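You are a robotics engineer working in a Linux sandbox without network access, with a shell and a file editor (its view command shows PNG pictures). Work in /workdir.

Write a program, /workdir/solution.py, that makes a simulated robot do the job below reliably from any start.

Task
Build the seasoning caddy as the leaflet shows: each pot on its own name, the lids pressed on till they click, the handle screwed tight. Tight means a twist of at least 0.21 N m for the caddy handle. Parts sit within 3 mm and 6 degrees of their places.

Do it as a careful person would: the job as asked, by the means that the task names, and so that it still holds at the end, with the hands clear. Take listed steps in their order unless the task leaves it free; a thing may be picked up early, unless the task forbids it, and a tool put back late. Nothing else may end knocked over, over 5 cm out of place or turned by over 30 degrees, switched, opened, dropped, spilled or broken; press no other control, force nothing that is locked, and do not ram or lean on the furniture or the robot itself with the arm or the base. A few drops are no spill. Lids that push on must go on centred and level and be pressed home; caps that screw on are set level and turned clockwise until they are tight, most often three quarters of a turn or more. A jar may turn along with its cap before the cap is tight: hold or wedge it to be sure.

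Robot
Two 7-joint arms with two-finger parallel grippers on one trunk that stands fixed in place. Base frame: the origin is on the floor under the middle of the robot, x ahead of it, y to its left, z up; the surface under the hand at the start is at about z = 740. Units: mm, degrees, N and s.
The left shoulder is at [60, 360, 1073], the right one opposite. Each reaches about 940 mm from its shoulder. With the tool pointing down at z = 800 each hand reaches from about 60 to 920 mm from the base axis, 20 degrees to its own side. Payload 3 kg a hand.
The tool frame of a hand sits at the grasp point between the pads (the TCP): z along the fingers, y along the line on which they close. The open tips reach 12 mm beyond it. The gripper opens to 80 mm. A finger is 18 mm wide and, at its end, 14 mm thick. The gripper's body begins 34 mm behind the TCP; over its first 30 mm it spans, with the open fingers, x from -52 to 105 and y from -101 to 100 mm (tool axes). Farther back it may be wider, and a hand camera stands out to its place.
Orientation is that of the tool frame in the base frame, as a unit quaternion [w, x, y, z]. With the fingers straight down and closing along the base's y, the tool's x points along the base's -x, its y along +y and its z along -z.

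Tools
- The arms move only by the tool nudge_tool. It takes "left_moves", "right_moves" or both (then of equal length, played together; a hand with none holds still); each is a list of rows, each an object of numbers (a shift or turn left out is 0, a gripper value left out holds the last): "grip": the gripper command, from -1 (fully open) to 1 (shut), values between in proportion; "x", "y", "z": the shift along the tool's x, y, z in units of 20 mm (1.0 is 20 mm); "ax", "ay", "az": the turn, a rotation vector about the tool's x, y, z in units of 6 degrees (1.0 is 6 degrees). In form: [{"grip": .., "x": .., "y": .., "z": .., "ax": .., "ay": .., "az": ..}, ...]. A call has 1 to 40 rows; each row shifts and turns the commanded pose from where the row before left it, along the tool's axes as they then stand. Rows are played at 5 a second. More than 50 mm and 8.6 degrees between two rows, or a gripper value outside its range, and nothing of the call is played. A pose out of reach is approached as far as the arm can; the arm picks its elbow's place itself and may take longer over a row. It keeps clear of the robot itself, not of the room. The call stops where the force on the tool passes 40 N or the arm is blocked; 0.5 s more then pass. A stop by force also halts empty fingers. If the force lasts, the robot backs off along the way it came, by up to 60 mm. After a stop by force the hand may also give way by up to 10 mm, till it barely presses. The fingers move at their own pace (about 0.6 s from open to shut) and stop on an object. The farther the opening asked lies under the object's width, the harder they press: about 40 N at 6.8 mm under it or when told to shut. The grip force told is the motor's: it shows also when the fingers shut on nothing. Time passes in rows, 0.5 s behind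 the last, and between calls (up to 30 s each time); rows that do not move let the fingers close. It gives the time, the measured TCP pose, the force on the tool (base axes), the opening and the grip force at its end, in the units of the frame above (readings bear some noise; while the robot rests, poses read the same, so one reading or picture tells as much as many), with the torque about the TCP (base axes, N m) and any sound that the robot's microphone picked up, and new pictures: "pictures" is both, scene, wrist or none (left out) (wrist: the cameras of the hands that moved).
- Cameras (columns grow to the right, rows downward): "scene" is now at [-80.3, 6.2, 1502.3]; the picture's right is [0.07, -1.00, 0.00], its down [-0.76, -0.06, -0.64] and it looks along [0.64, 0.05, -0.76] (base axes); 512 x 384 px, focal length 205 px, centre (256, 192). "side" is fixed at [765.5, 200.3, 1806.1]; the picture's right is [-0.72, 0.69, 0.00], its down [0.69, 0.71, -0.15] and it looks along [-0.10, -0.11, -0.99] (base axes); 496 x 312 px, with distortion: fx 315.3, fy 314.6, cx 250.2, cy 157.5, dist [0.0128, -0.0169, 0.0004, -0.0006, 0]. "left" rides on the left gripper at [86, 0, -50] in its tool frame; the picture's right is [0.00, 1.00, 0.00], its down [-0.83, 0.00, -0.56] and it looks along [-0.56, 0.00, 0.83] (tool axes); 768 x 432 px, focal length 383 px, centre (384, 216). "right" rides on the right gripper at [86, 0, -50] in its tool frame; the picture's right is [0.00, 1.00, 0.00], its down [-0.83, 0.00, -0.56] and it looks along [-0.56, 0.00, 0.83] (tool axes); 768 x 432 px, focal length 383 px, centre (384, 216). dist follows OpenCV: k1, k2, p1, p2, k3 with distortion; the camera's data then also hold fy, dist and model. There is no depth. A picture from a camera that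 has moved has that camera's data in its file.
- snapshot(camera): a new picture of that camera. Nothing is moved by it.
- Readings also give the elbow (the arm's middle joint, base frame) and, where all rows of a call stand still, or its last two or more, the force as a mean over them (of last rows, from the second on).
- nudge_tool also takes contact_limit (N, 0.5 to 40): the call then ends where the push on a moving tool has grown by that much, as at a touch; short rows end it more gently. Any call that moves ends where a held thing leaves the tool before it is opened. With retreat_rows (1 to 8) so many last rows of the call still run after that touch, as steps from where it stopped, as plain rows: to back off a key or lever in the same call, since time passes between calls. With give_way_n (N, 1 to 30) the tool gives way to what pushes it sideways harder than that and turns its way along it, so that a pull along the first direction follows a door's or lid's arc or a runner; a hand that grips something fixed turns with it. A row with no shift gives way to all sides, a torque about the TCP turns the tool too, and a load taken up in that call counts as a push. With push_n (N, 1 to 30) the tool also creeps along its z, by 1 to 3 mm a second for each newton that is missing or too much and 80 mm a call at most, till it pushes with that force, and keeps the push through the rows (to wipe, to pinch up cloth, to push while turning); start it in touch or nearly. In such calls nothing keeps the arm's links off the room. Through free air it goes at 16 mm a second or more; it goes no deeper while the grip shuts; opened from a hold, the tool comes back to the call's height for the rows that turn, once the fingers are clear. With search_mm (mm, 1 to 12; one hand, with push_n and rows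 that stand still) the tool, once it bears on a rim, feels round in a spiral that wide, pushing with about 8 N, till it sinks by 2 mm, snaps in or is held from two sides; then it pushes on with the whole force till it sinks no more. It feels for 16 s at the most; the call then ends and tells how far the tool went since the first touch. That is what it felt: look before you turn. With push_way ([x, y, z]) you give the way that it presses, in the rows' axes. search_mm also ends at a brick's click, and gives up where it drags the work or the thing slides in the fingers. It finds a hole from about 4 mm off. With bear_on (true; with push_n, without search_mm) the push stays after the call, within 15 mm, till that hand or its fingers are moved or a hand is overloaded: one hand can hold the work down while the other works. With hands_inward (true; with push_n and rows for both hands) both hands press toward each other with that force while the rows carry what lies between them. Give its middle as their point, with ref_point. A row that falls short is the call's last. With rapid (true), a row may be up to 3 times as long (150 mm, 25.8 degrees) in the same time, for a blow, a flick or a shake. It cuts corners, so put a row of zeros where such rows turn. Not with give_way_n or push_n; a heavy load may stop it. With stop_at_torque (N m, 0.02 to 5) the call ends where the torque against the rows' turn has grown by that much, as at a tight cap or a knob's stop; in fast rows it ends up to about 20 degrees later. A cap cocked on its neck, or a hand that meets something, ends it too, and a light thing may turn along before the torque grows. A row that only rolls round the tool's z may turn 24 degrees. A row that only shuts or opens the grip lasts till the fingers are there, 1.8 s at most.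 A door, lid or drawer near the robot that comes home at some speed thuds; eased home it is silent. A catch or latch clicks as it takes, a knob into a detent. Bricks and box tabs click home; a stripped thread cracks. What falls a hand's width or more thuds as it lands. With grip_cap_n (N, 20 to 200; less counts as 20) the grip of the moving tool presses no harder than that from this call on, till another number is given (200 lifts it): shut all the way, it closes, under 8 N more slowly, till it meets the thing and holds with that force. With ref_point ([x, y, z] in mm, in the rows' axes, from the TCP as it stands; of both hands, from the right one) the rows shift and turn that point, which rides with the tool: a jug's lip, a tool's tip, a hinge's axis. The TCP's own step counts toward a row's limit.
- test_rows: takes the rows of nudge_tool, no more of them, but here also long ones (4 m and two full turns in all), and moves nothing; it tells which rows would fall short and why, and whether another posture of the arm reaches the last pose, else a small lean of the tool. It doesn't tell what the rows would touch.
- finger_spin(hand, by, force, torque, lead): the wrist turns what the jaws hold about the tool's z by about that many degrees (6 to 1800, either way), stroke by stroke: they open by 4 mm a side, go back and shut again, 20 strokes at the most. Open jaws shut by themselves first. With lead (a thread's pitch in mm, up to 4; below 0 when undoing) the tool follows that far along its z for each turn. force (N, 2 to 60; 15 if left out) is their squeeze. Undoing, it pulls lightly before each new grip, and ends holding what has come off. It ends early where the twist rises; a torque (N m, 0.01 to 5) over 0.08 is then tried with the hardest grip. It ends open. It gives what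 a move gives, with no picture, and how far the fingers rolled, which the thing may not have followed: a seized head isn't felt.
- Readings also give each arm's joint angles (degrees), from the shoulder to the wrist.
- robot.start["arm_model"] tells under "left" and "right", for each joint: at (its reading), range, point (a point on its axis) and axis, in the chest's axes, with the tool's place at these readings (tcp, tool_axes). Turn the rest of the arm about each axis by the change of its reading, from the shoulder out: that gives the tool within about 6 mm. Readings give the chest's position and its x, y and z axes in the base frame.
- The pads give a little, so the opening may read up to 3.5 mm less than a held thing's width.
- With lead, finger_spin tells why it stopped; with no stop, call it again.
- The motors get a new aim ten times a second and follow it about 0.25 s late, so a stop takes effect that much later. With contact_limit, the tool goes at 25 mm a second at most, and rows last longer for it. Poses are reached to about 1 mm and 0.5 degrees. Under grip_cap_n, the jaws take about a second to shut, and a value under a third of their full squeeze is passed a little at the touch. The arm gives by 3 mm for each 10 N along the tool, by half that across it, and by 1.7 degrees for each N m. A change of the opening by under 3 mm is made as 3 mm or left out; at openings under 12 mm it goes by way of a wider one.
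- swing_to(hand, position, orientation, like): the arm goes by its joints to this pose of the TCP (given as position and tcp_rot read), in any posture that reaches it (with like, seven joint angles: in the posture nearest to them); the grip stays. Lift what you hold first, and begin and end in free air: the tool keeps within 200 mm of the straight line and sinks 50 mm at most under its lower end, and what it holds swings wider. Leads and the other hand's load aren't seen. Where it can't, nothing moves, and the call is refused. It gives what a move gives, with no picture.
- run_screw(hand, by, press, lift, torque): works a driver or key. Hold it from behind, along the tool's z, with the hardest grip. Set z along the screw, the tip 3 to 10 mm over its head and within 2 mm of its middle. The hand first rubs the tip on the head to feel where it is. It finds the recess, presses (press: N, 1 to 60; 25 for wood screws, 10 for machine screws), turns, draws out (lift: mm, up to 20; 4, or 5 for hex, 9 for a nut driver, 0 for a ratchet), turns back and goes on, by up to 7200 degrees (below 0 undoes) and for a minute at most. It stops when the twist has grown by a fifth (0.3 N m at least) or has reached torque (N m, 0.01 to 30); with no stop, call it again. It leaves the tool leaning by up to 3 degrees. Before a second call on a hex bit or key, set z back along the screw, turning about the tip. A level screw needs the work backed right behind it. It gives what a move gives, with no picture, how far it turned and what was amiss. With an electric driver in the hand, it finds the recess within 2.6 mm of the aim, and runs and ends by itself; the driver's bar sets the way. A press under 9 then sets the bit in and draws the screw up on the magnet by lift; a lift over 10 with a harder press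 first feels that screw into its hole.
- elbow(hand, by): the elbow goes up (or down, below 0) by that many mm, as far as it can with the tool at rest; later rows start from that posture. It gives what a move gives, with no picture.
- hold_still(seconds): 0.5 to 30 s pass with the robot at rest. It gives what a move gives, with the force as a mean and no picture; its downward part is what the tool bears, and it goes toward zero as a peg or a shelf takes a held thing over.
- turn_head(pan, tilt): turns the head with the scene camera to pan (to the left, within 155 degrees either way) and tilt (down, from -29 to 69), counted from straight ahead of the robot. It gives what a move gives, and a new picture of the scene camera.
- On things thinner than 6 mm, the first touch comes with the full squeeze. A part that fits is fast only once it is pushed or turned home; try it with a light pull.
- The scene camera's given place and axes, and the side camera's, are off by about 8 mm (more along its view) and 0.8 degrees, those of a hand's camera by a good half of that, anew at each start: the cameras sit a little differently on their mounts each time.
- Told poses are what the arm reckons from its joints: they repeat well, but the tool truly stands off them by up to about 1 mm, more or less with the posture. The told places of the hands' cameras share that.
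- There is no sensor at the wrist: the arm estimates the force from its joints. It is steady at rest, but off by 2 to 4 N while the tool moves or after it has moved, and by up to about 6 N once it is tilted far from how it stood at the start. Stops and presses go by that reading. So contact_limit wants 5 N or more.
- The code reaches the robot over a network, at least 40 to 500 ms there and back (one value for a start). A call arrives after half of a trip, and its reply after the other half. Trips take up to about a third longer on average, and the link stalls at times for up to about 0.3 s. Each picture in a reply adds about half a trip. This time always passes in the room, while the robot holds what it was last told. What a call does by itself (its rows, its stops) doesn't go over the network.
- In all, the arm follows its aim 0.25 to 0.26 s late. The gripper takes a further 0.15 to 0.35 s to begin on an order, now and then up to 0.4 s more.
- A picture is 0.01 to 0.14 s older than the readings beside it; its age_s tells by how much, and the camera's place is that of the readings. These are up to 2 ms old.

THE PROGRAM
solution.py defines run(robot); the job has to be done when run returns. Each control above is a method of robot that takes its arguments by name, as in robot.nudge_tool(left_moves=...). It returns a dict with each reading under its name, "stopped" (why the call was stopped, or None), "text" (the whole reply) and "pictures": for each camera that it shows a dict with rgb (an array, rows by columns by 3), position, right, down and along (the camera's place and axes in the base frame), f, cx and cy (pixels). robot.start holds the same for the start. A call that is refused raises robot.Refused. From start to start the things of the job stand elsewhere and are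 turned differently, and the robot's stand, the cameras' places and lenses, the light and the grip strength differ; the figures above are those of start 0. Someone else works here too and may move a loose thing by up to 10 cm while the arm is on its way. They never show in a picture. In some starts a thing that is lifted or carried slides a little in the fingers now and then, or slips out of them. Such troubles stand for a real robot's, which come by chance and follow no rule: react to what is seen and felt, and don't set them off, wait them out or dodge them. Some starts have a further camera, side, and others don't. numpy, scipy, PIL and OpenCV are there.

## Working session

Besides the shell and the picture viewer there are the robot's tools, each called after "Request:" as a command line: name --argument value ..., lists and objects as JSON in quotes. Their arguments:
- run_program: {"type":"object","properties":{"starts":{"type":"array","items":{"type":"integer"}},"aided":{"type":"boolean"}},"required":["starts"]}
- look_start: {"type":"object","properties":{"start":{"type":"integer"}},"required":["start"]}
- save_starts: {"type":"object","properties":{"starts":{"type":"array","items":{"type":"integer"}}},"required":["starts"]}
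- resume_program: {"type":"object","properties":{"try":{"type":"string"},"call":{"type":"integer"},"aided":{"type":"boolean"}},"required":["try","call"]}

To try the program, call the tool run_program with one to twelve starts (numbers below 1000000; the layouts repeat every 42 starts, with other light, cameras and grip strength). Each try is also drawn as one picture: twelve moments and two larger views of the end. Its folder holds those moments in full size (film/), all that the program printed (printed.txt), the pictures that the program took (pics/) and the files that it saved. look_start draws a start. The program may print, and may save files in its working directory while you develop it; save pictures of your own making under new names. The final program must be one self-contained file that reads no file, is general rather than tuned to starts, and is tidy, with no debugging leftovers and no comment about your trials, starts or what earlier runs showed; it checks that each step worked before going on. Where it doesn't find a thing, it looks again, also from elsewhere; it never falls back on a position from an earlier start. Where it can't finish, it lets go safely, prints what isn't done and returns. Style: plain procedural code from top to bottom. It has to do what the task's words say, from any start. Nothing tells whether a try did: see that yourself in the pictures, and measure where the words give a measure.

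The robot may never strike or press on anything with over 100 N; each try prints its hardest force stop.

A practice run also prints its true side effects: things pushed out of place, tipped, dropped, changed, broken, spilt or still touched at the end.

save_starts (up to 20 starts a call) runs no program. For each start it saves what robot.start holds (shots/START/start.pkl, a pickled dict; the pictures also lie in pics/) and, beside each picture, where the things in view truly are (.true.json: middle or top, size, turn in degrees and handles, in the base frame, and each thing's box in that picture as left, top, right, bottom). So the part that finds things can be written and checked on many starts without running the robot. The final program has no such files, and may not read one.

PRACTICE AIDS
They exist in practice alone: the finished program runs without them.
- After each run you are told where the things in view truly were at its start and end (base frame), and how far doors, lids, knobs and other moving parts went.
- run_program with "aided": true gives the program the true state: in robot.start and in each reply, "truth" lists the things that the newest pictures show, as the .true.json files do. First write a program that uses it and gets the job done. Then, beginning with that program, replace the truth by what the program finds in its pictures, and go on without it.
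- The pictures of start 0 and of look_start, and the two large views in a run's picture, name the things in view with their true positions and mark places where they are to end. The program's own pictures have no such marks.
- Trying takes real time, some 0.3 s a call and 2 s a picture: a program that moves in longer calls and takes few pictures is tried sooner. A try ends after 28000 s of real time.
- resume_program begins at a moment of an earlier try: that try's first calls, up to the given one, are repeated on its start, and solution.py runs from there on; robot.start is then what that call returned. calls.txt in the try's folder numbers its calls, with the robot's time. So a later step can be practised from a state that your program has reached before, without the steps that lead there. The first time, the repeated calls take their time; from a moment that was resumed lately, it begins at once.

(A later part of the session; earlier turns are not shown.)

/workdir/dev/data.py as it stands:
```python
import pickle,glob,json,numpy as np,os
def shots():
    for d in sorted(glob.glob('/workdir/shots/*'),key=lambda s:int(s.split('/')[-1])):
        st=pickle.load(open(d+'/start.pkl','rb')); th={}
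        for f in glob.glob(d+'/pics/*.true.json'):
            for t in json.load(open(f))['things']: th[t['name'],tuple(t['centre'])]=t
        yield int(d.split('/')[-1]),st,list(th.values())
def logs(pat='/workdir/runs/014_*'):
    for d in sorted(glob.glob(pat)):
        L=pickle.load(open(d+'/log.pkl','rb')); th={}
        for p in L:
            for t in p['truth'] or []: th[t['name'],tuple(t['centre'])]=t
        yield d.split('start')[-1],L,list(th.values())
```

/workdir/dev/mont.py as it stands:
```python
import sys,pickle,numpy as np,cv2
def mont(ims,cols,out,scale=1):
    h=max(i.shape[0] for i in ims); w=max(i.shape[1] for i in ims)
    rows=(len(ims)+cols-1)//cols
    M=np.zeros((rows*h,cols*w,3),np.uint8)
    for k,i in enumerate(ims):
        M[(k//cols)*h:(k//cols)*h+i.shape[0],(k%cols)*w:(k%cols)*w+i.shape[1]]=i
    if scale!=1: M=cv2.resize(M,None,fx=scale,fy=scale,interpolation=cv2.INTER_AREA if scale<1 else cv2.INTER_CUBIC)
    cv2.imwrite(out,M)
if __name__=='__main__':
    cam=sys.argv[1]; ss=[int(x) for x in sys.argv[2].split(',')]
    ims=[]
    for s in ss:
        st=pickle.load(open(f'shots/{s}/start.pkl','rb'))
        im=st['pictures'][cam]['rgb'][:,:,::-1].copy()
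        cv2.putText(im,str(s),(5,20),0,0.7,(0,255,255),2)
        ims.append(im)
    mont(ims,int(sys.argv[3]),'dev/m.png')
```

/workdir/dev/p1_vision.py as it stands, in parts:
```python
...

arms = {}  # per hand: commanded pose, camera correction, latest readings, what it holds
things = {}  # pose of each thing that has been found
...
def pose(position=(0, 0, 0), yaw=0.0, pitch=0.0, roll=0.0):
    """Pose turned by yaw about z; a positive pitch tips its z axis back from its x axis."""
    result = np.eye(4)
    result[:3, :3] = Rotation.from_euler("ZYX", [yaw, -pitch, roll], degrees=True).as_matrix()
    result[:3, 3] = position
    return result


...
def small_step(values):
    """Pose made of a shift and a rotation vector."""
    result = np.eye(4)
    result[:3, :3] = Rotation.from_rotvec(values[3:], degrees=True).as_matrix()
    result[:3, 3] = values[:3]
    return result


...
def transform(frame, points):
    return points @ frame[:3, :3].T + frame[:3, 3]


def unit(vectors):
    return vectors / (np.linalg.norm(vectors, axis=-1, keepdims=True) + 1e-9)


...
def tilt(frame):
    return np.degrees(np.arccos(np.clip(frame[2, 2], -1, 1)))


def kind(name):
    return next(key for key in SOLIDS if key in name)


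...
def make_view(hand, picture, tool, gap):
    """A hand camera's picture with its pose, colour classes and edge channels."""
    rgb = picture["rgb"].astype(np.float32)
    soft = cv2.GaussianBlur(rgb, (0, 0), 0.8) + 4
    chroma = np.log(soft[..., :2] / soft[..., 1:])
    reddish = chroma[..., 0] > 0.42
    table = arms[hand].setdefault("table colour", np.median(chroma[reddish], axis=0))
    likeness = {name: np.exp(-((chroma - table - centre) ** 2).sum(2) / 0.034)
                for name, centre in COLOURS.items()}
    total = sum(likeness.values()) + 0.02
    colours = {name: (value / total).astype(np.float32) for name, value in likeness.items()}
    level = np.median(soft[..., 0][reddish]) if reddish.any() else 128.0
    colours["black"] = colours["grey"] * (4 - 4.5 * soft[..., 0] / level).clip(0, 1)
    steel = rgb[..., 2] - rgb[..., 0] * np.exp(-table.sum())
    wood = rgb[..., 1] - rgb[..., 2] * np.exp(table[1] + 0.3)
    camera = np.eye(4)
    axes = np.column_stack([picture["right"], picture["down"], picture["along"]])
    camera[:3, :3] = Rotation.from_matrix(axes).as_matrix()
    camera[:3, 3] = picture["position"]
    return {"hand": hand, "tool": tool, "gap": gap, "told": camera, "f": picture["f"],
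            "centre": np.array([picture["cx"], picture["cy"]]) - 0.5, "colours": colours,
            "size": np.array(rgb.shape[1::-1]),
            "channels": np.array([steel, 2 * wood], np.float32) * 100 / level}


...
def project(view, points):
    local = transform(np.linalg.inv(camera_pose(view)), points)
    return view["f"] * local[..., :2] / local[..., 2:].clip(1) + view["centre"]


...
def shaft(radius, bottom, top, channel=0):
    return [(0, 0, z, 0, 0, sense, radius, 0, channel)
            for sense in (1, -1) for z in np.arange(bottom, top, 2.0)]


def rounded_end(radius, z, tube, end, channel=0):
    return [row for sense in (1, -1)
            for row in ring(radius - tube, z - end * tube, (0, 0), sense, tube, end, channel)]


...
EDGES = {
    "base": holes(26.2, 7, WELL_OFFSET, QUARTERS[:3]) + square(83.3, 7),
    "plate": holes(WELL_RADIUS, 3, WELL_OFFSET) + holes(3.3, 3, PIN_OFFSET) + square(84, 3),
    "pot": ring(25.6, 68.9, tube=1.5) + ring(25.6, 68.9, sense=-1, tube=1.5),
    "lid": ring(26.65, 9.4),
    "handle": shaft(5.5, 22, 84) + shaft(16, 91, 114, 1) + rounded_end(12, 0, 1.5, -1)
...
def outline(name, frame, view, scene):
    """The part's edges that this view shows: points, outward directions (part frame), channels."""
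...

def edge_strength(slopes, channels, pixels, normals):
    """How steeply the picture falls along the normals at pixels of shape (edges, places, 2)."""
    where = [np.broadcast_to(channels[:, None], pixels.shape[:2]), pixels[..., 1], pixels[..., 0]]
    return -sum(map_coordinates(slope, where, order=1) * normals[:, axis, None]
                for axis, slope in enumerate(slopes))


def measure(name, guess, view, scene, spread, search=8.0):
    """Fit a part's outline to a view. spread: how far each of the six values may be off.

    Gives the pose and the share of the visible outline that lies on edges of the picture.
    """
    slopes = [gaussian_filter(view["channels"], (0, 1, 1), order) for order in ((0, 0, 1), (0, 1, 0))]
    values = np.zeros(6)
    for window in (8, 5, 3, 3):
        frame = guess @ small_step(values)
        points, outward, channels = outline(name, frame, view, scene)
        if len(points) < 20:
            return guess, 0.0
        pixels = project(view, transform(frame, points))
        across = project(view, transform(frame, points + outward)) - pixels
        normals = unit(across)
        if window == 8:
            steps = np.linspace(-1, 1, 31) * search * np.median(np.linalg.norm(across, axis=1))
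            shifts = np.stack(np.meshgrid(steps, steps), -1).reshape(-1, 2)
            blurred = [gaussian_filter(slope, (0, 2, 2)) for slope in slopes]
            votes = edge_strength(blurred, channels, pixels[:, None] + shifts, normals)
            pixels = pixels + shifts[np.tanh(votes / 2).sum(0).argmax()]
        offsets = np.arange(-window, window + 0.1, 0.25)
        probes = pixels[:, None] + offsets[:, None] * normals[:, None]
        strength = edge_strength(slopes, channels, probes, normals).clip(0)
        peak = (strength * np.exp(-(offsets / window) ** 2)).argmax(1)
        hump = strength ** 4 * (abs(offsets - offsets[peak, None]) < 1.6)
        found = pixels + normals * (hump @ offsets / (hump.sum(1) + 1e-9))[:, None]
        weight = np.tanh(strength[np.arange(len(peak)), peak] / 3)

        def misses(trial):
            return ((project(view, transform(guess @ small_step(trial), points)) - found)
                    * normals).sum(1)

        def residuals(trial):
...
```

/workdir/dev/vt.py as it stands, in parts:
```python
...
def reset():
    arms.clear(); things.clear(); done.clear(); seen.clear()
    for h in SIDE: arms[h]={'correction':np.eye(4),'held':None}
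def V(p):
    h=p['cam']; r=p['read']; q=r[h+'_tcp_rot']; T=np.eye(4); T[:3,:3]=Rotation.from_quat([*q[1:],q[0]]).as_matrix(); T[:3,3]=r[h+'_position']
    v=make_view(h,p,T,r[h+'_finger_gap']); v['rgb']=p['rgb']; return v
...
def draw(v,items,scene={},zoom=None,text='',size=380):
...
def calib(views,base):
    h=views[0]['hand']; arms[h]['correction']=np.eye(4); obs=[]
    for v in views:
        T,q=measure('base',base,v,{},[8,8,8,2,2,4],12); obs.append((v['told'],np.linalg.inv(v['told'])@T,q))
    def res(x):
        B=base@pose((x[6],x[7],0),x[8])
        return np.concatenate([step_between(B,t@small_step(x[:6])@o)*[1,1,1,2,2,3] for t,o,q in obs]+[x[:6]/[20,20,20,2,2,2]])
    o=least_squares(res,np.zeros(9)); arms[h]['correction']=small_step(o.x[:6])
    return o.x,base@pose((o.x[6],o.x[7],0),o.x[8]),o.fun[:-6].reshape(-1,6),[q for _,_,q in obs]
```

View /workdir/dev/m.png

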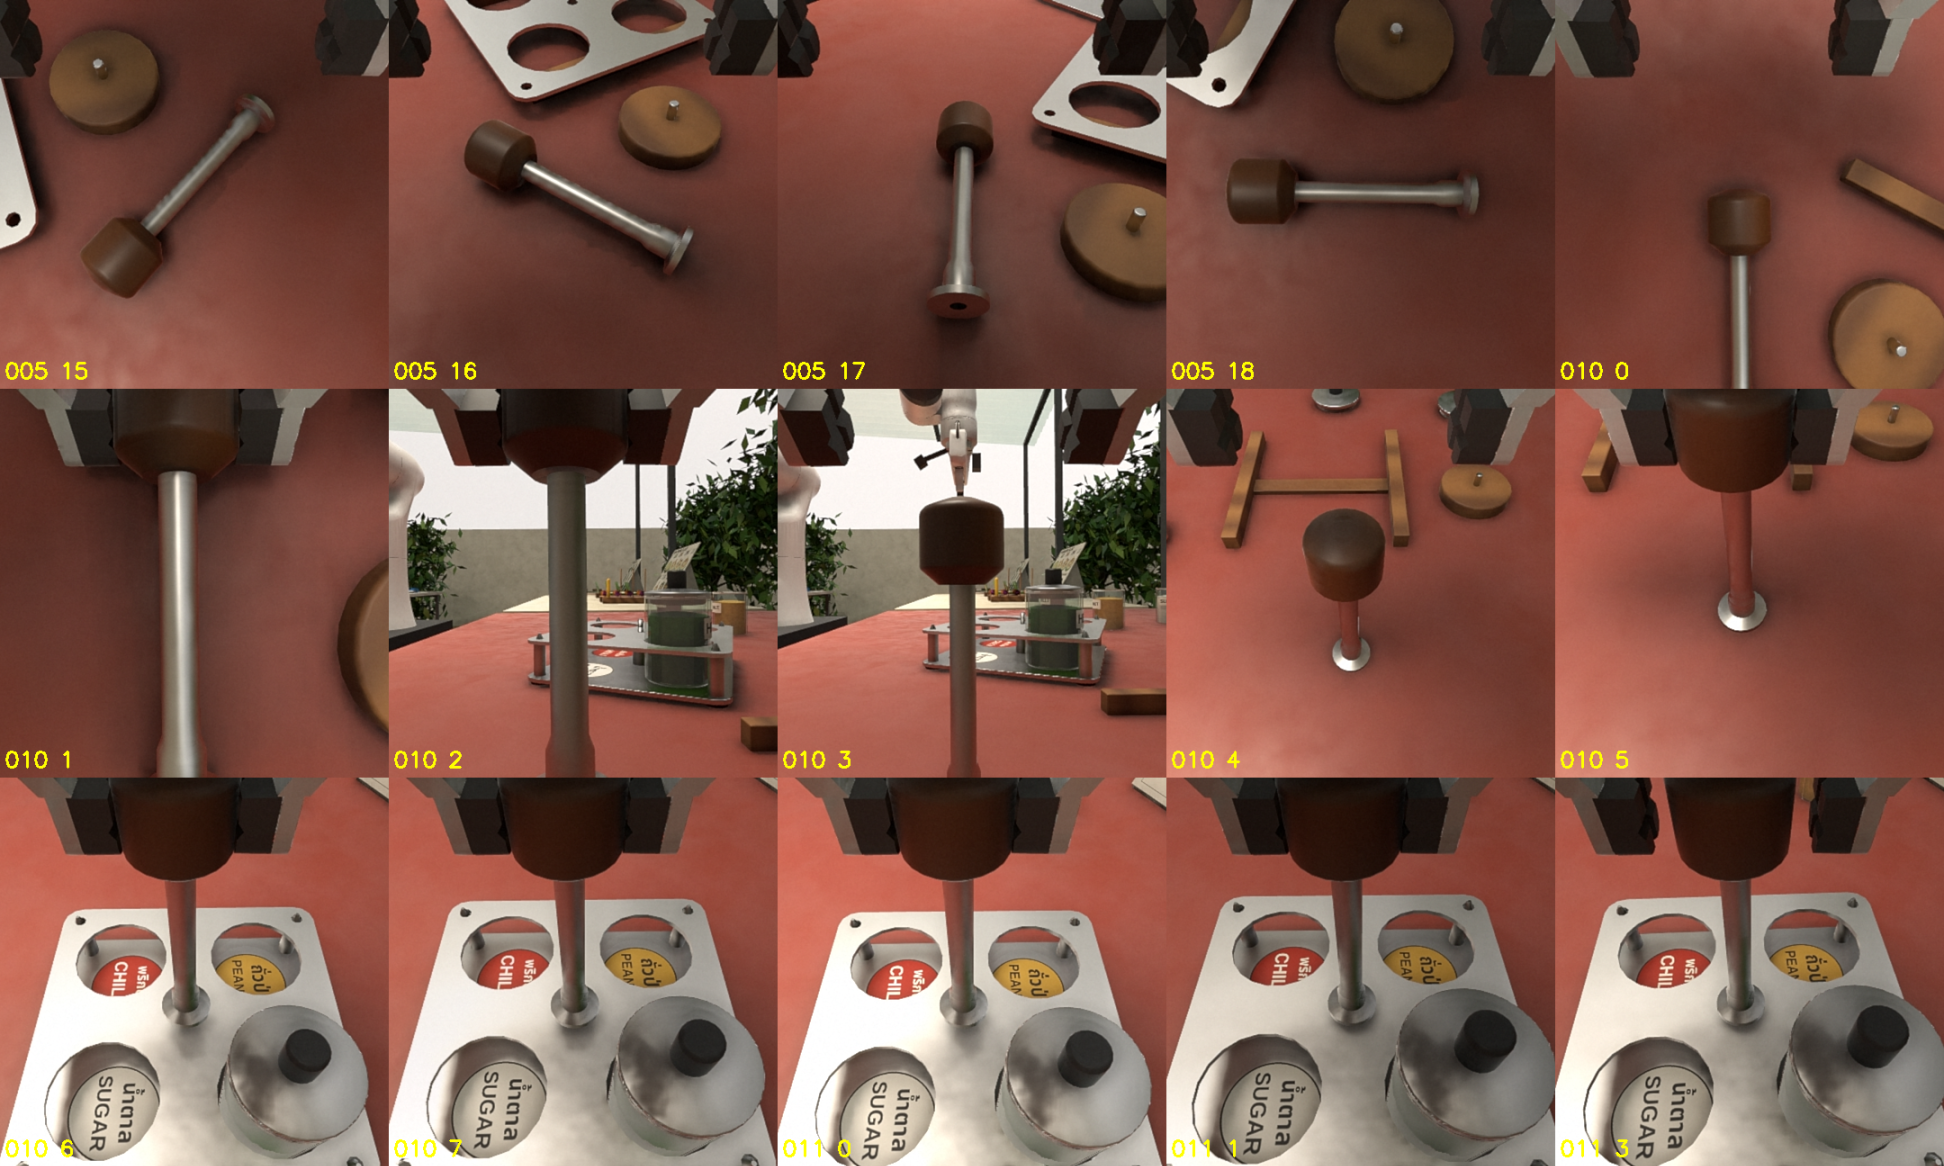

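```bash
cd /workdir; python3 - <<'E'
s=open('dev/p1_vision.py').read()
i=s.index('def edge_strength')
s=s[:i]+'''def edge_strength(slopes, channels, pixels, normals):
    """How steeply the picture falls along the normals at pixels of shape (edges, places, 2)."""
    where = [np.broadcast_to(channels[:, None], pixels.shape[:2]), pixels[..., 1], pixels[..., 0]]
    return -sum(map_coordinates(slope, where, order=1) * normals[:, axis, None]
                for axis, slope in enumerate(slopes))


def match_edges(name, frame, view, scene, window, search):
    """Pair outline points with edges of the picture, after a shift of up to search mm."""
    points, outward, channels = outline(name, frame, view, scene)
    pixels = project(view, transform(frame, points))
    across = project(view, transform(frame, points + outward)) - pixels
    normals = unit(across)
    if search and len(points):
        steps = np.linspace(-search, search, 31) * np.median(np.linalg.norm(across, axis=1))
        shifts = np.stack(np.meshgrid(steps, steps), -1).reshape(-1, 2)
        blurred = gaussian_filter(view["slopes"], (0, 0, 2, 2))
        votes = edge_strength(blurred, channels, pixels[:, None] + shifts, normals)
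        pixels = pixels + shifts[np.tanh(votes / 2).sum(0).argmax()]
    offsets = np.arange(-window, window + 0.1, 0.25)
    probes = pixels[:, None] + offsets[:, None] * normals[:, None]
    strength = edge_strength(view["slopes"], channels, probes, normals).clip(0)
    peak = (strength * np.exp(-(offsets / window) ** 2)).argmax(1)
    hump = strength ** 4 * (abs(offsets - offsets[peak, None]) < 1.6)
    found = pixels + normals * (hump @ offsets / (hump.sum(1) + 1e-9))[:, None]
    return points, found, normals, np.tanh(strength[np.arange(len(peak)), peak] / 3)


def measure(name, guess, views, scene, spread, search=8.0):
    """Fit a part's outline to views. spread: how far its shifts and turns may be off.

    Gives the pose and the share of the visible outline that lies on edges of the pictures.
    """
    pivot = pose((0, 0, GRIP[kind(name)][0]))

    def placed(trial):
        return guess @ pivot @ small_step(trial) @ np.linalg.inv(pivot)

    def misses(trial):
        frame = placed(trial)
        return np.concatenate([((project(view, transform(frame, points)) - found) * normals).sum(1)
                               for view, (points, found, normals, _) in zip(views, matches)])

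    def residuals(trial):
        softened = np.arcsinh(misses(trial) * 8 / window)
        return np.r_[weight * softened * np.sqrt(40 / len(weight)), trial / spread]

    values = np.zeros(6)
    for window, shift in ((8, search), (5, 0), (3, 0), (3, 0)):
        matches = [match_edges(name, placed(values), view, scene, window, shift) for view in views]
        weight = np.concatenate([match[3] for match in matches])
        if len(weight) < 20:
            return guess, 0.0
        values = least_squares(residuals, values, method="lm", max_nfev=150).x
    return placed(values), np.mean((abs(misses(values)) < 1.5) & (weight > 0.4))
'''
s=s.replace('''    return {"hand": hand''','''    channels = np.array([steel, 2 * wood], np.float32) * 100 / level
    return {"hand": hand''').replace('''            "channels": np.array([steel, 2 * wood], np.float32) * 100 / level}''','''            "slopes": np.array([gaussian_filter(channels, (0, 1, 1), order)
                                for order in ((0, 0, 1), (0, 1, 0))])}''')
s=s.replace('''arms = {}''','''# Height of the grasp point on a part, the width there, and the opening to come in with.
GRIP = {"base": (0, 0, 0), "plate": (3, 64.5, 80), "pot": (58, 54, 78), "lid": (25, 15, 38),
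        "handle": (103, 31, 54)}

arms = {}''')
open('dev/p1_vision.py','w').write(s)
E
sed -i "s/measure('base',base,v,{}/measure('base',base,[v],{}/" dev/vt.py
cat > dev/t4.py <<'E'
exec(open('/workdir/dev/vt.py').read())
L=pickle.load(open('/workdir/runs/005_start36/log.pkl','rb')); reset()
V(L[15]); print(calib([V(p) for p in L[:9]],pose((531,8,740),-114)))
L2=pickle.load(open('/workdir/runs/010_start36/log.pkl','rb'))
vs=[V(p) for p in L[15:20]+L2[:1]]
def model(a): 
    EDGES['handle']=shaft(a[0],22,84)+shaft(a[1],95,110,1)+rounded_end(12,0,1.5,-1)+rounded_end(a[1],a[2],2,-1,1)+rounded_end(a[1],a[3],a[4],1,1)
a=np.array([4.3,16,91,116.5,5.]); model(a)
G=pose((543,-374,754),118)@pose((-58.5,0,-2),pitch=-87.7)
T,q=measure('handle',G,vs,{},[6,8,8,4,5,.01]); print(q,transform(T,np.array([[0,0,0],[0,0,58.5],[0,0,103]])),tilt(T))
def cost(a,T):
    model(a); c=0
    for v in vs:
        P,f,n,w=match_edges('handle',T,v,{},4,0); m=((project(v,transform(T,P))-f)*n).sum(1); c+=np.mean(w*np.log1p(m**2))
    return c
from scipy.optimize import minimize
for it in range(2):
    a=minimize(cost,a,args=(T,),method='Nelder-Mead',options=dict(maxfev=80,initial_simplex=np.vstack([a,a+np.eye(5)*.8]))).x; model(a)
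    T,q=measure('handle',T,vs,{},[6,8,8,4,5,.01]); print(a,q,transform(T,np.array([[0,0,0],[0,0,58.5],[0,0,103]])),tilt(T))
ims=[draw(v,[('handle',T,(0,255,0))],size=480) for v in vs]
S=pose((471,-248,740))
for i in(3,4): ims.append(draw(V(L2[i]),[('handle',S,(0,255,0))],size=480))
mont(ims,4,'/workdir/dev/m.png')
E
cd dev; python3 t4.py
```

```text
(array([-4.42, -1.07,  1.68,  0.05, -0.01,  0.3 ,  0.04,  0.15,  0.2 ]), array([[ -0.4 ,   0.91,   0.  , 531.12],
       [ -0.91,  -0.4 ,   0.  ,   7.91],
       [  0.  ,   0.  ,   1.  , 740.  ],
       [  0.  ,   0.  ,   0.  ,   1.  ]]), array([[-0.02,  0.29,  0.13,  0.07, -0.35, -0.16],
       [ 0.37, -0.22,  0.36, -0.15,  0.16,  0.23],
       [-0.32,  0.04, -0.25, -0.1 , -0.21,  0.05],
       [-0.1 ,  0.05, -0.13, -0.  , -0.24,  0.1 ],
       [ 0.17,  0.05, -0.  ,  0.32, -0.04,  0.21],
       [ 0.53, -0.59,  0.24,  0.18, -0.23, -0.2 ],
       [-0.12,  0.18, -0.4 ,  0.36, -0.16, -0.03],
       [-0.08,  0.  , -0.19,  0.3 ,  0.04, -0.08],
       [-0.44,  0.21, -0.43, -0.23, -0.3 , -0.14]]), [np.float64(1.0), np.float64(1.0), np.float64(1.0), np.float64(1.0), np.float64(1.0), np.float64(0.9478827361563518), np.float64(1.0), np.float64(0.9651898734177216), np.float64(1.0)])
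0.6773333333333333 [[ 572.33 -425.65  749.11]
 [ 544.14 -374.5   752.46]
 [ 522.69 -335.6   755.01]] 86.71740280214128
[  4.16  15.77  91.17 116.18   3.99] 0.7521739130434782 [[ 572.02 -426.    749.03]
 [ 544.07 -374.74  752.58]
 [ 522.8  -335.74  755.29]] 86.51883748742195
[  3.81  15.76  91.52 115.97   4.12] 0.7633928571428571 [[ 572.   -425.98  749.06]
 [ 544.04 -374.72  752.72]
 [ 522.78 -335.72  755.51]] 86.41019159700113
```

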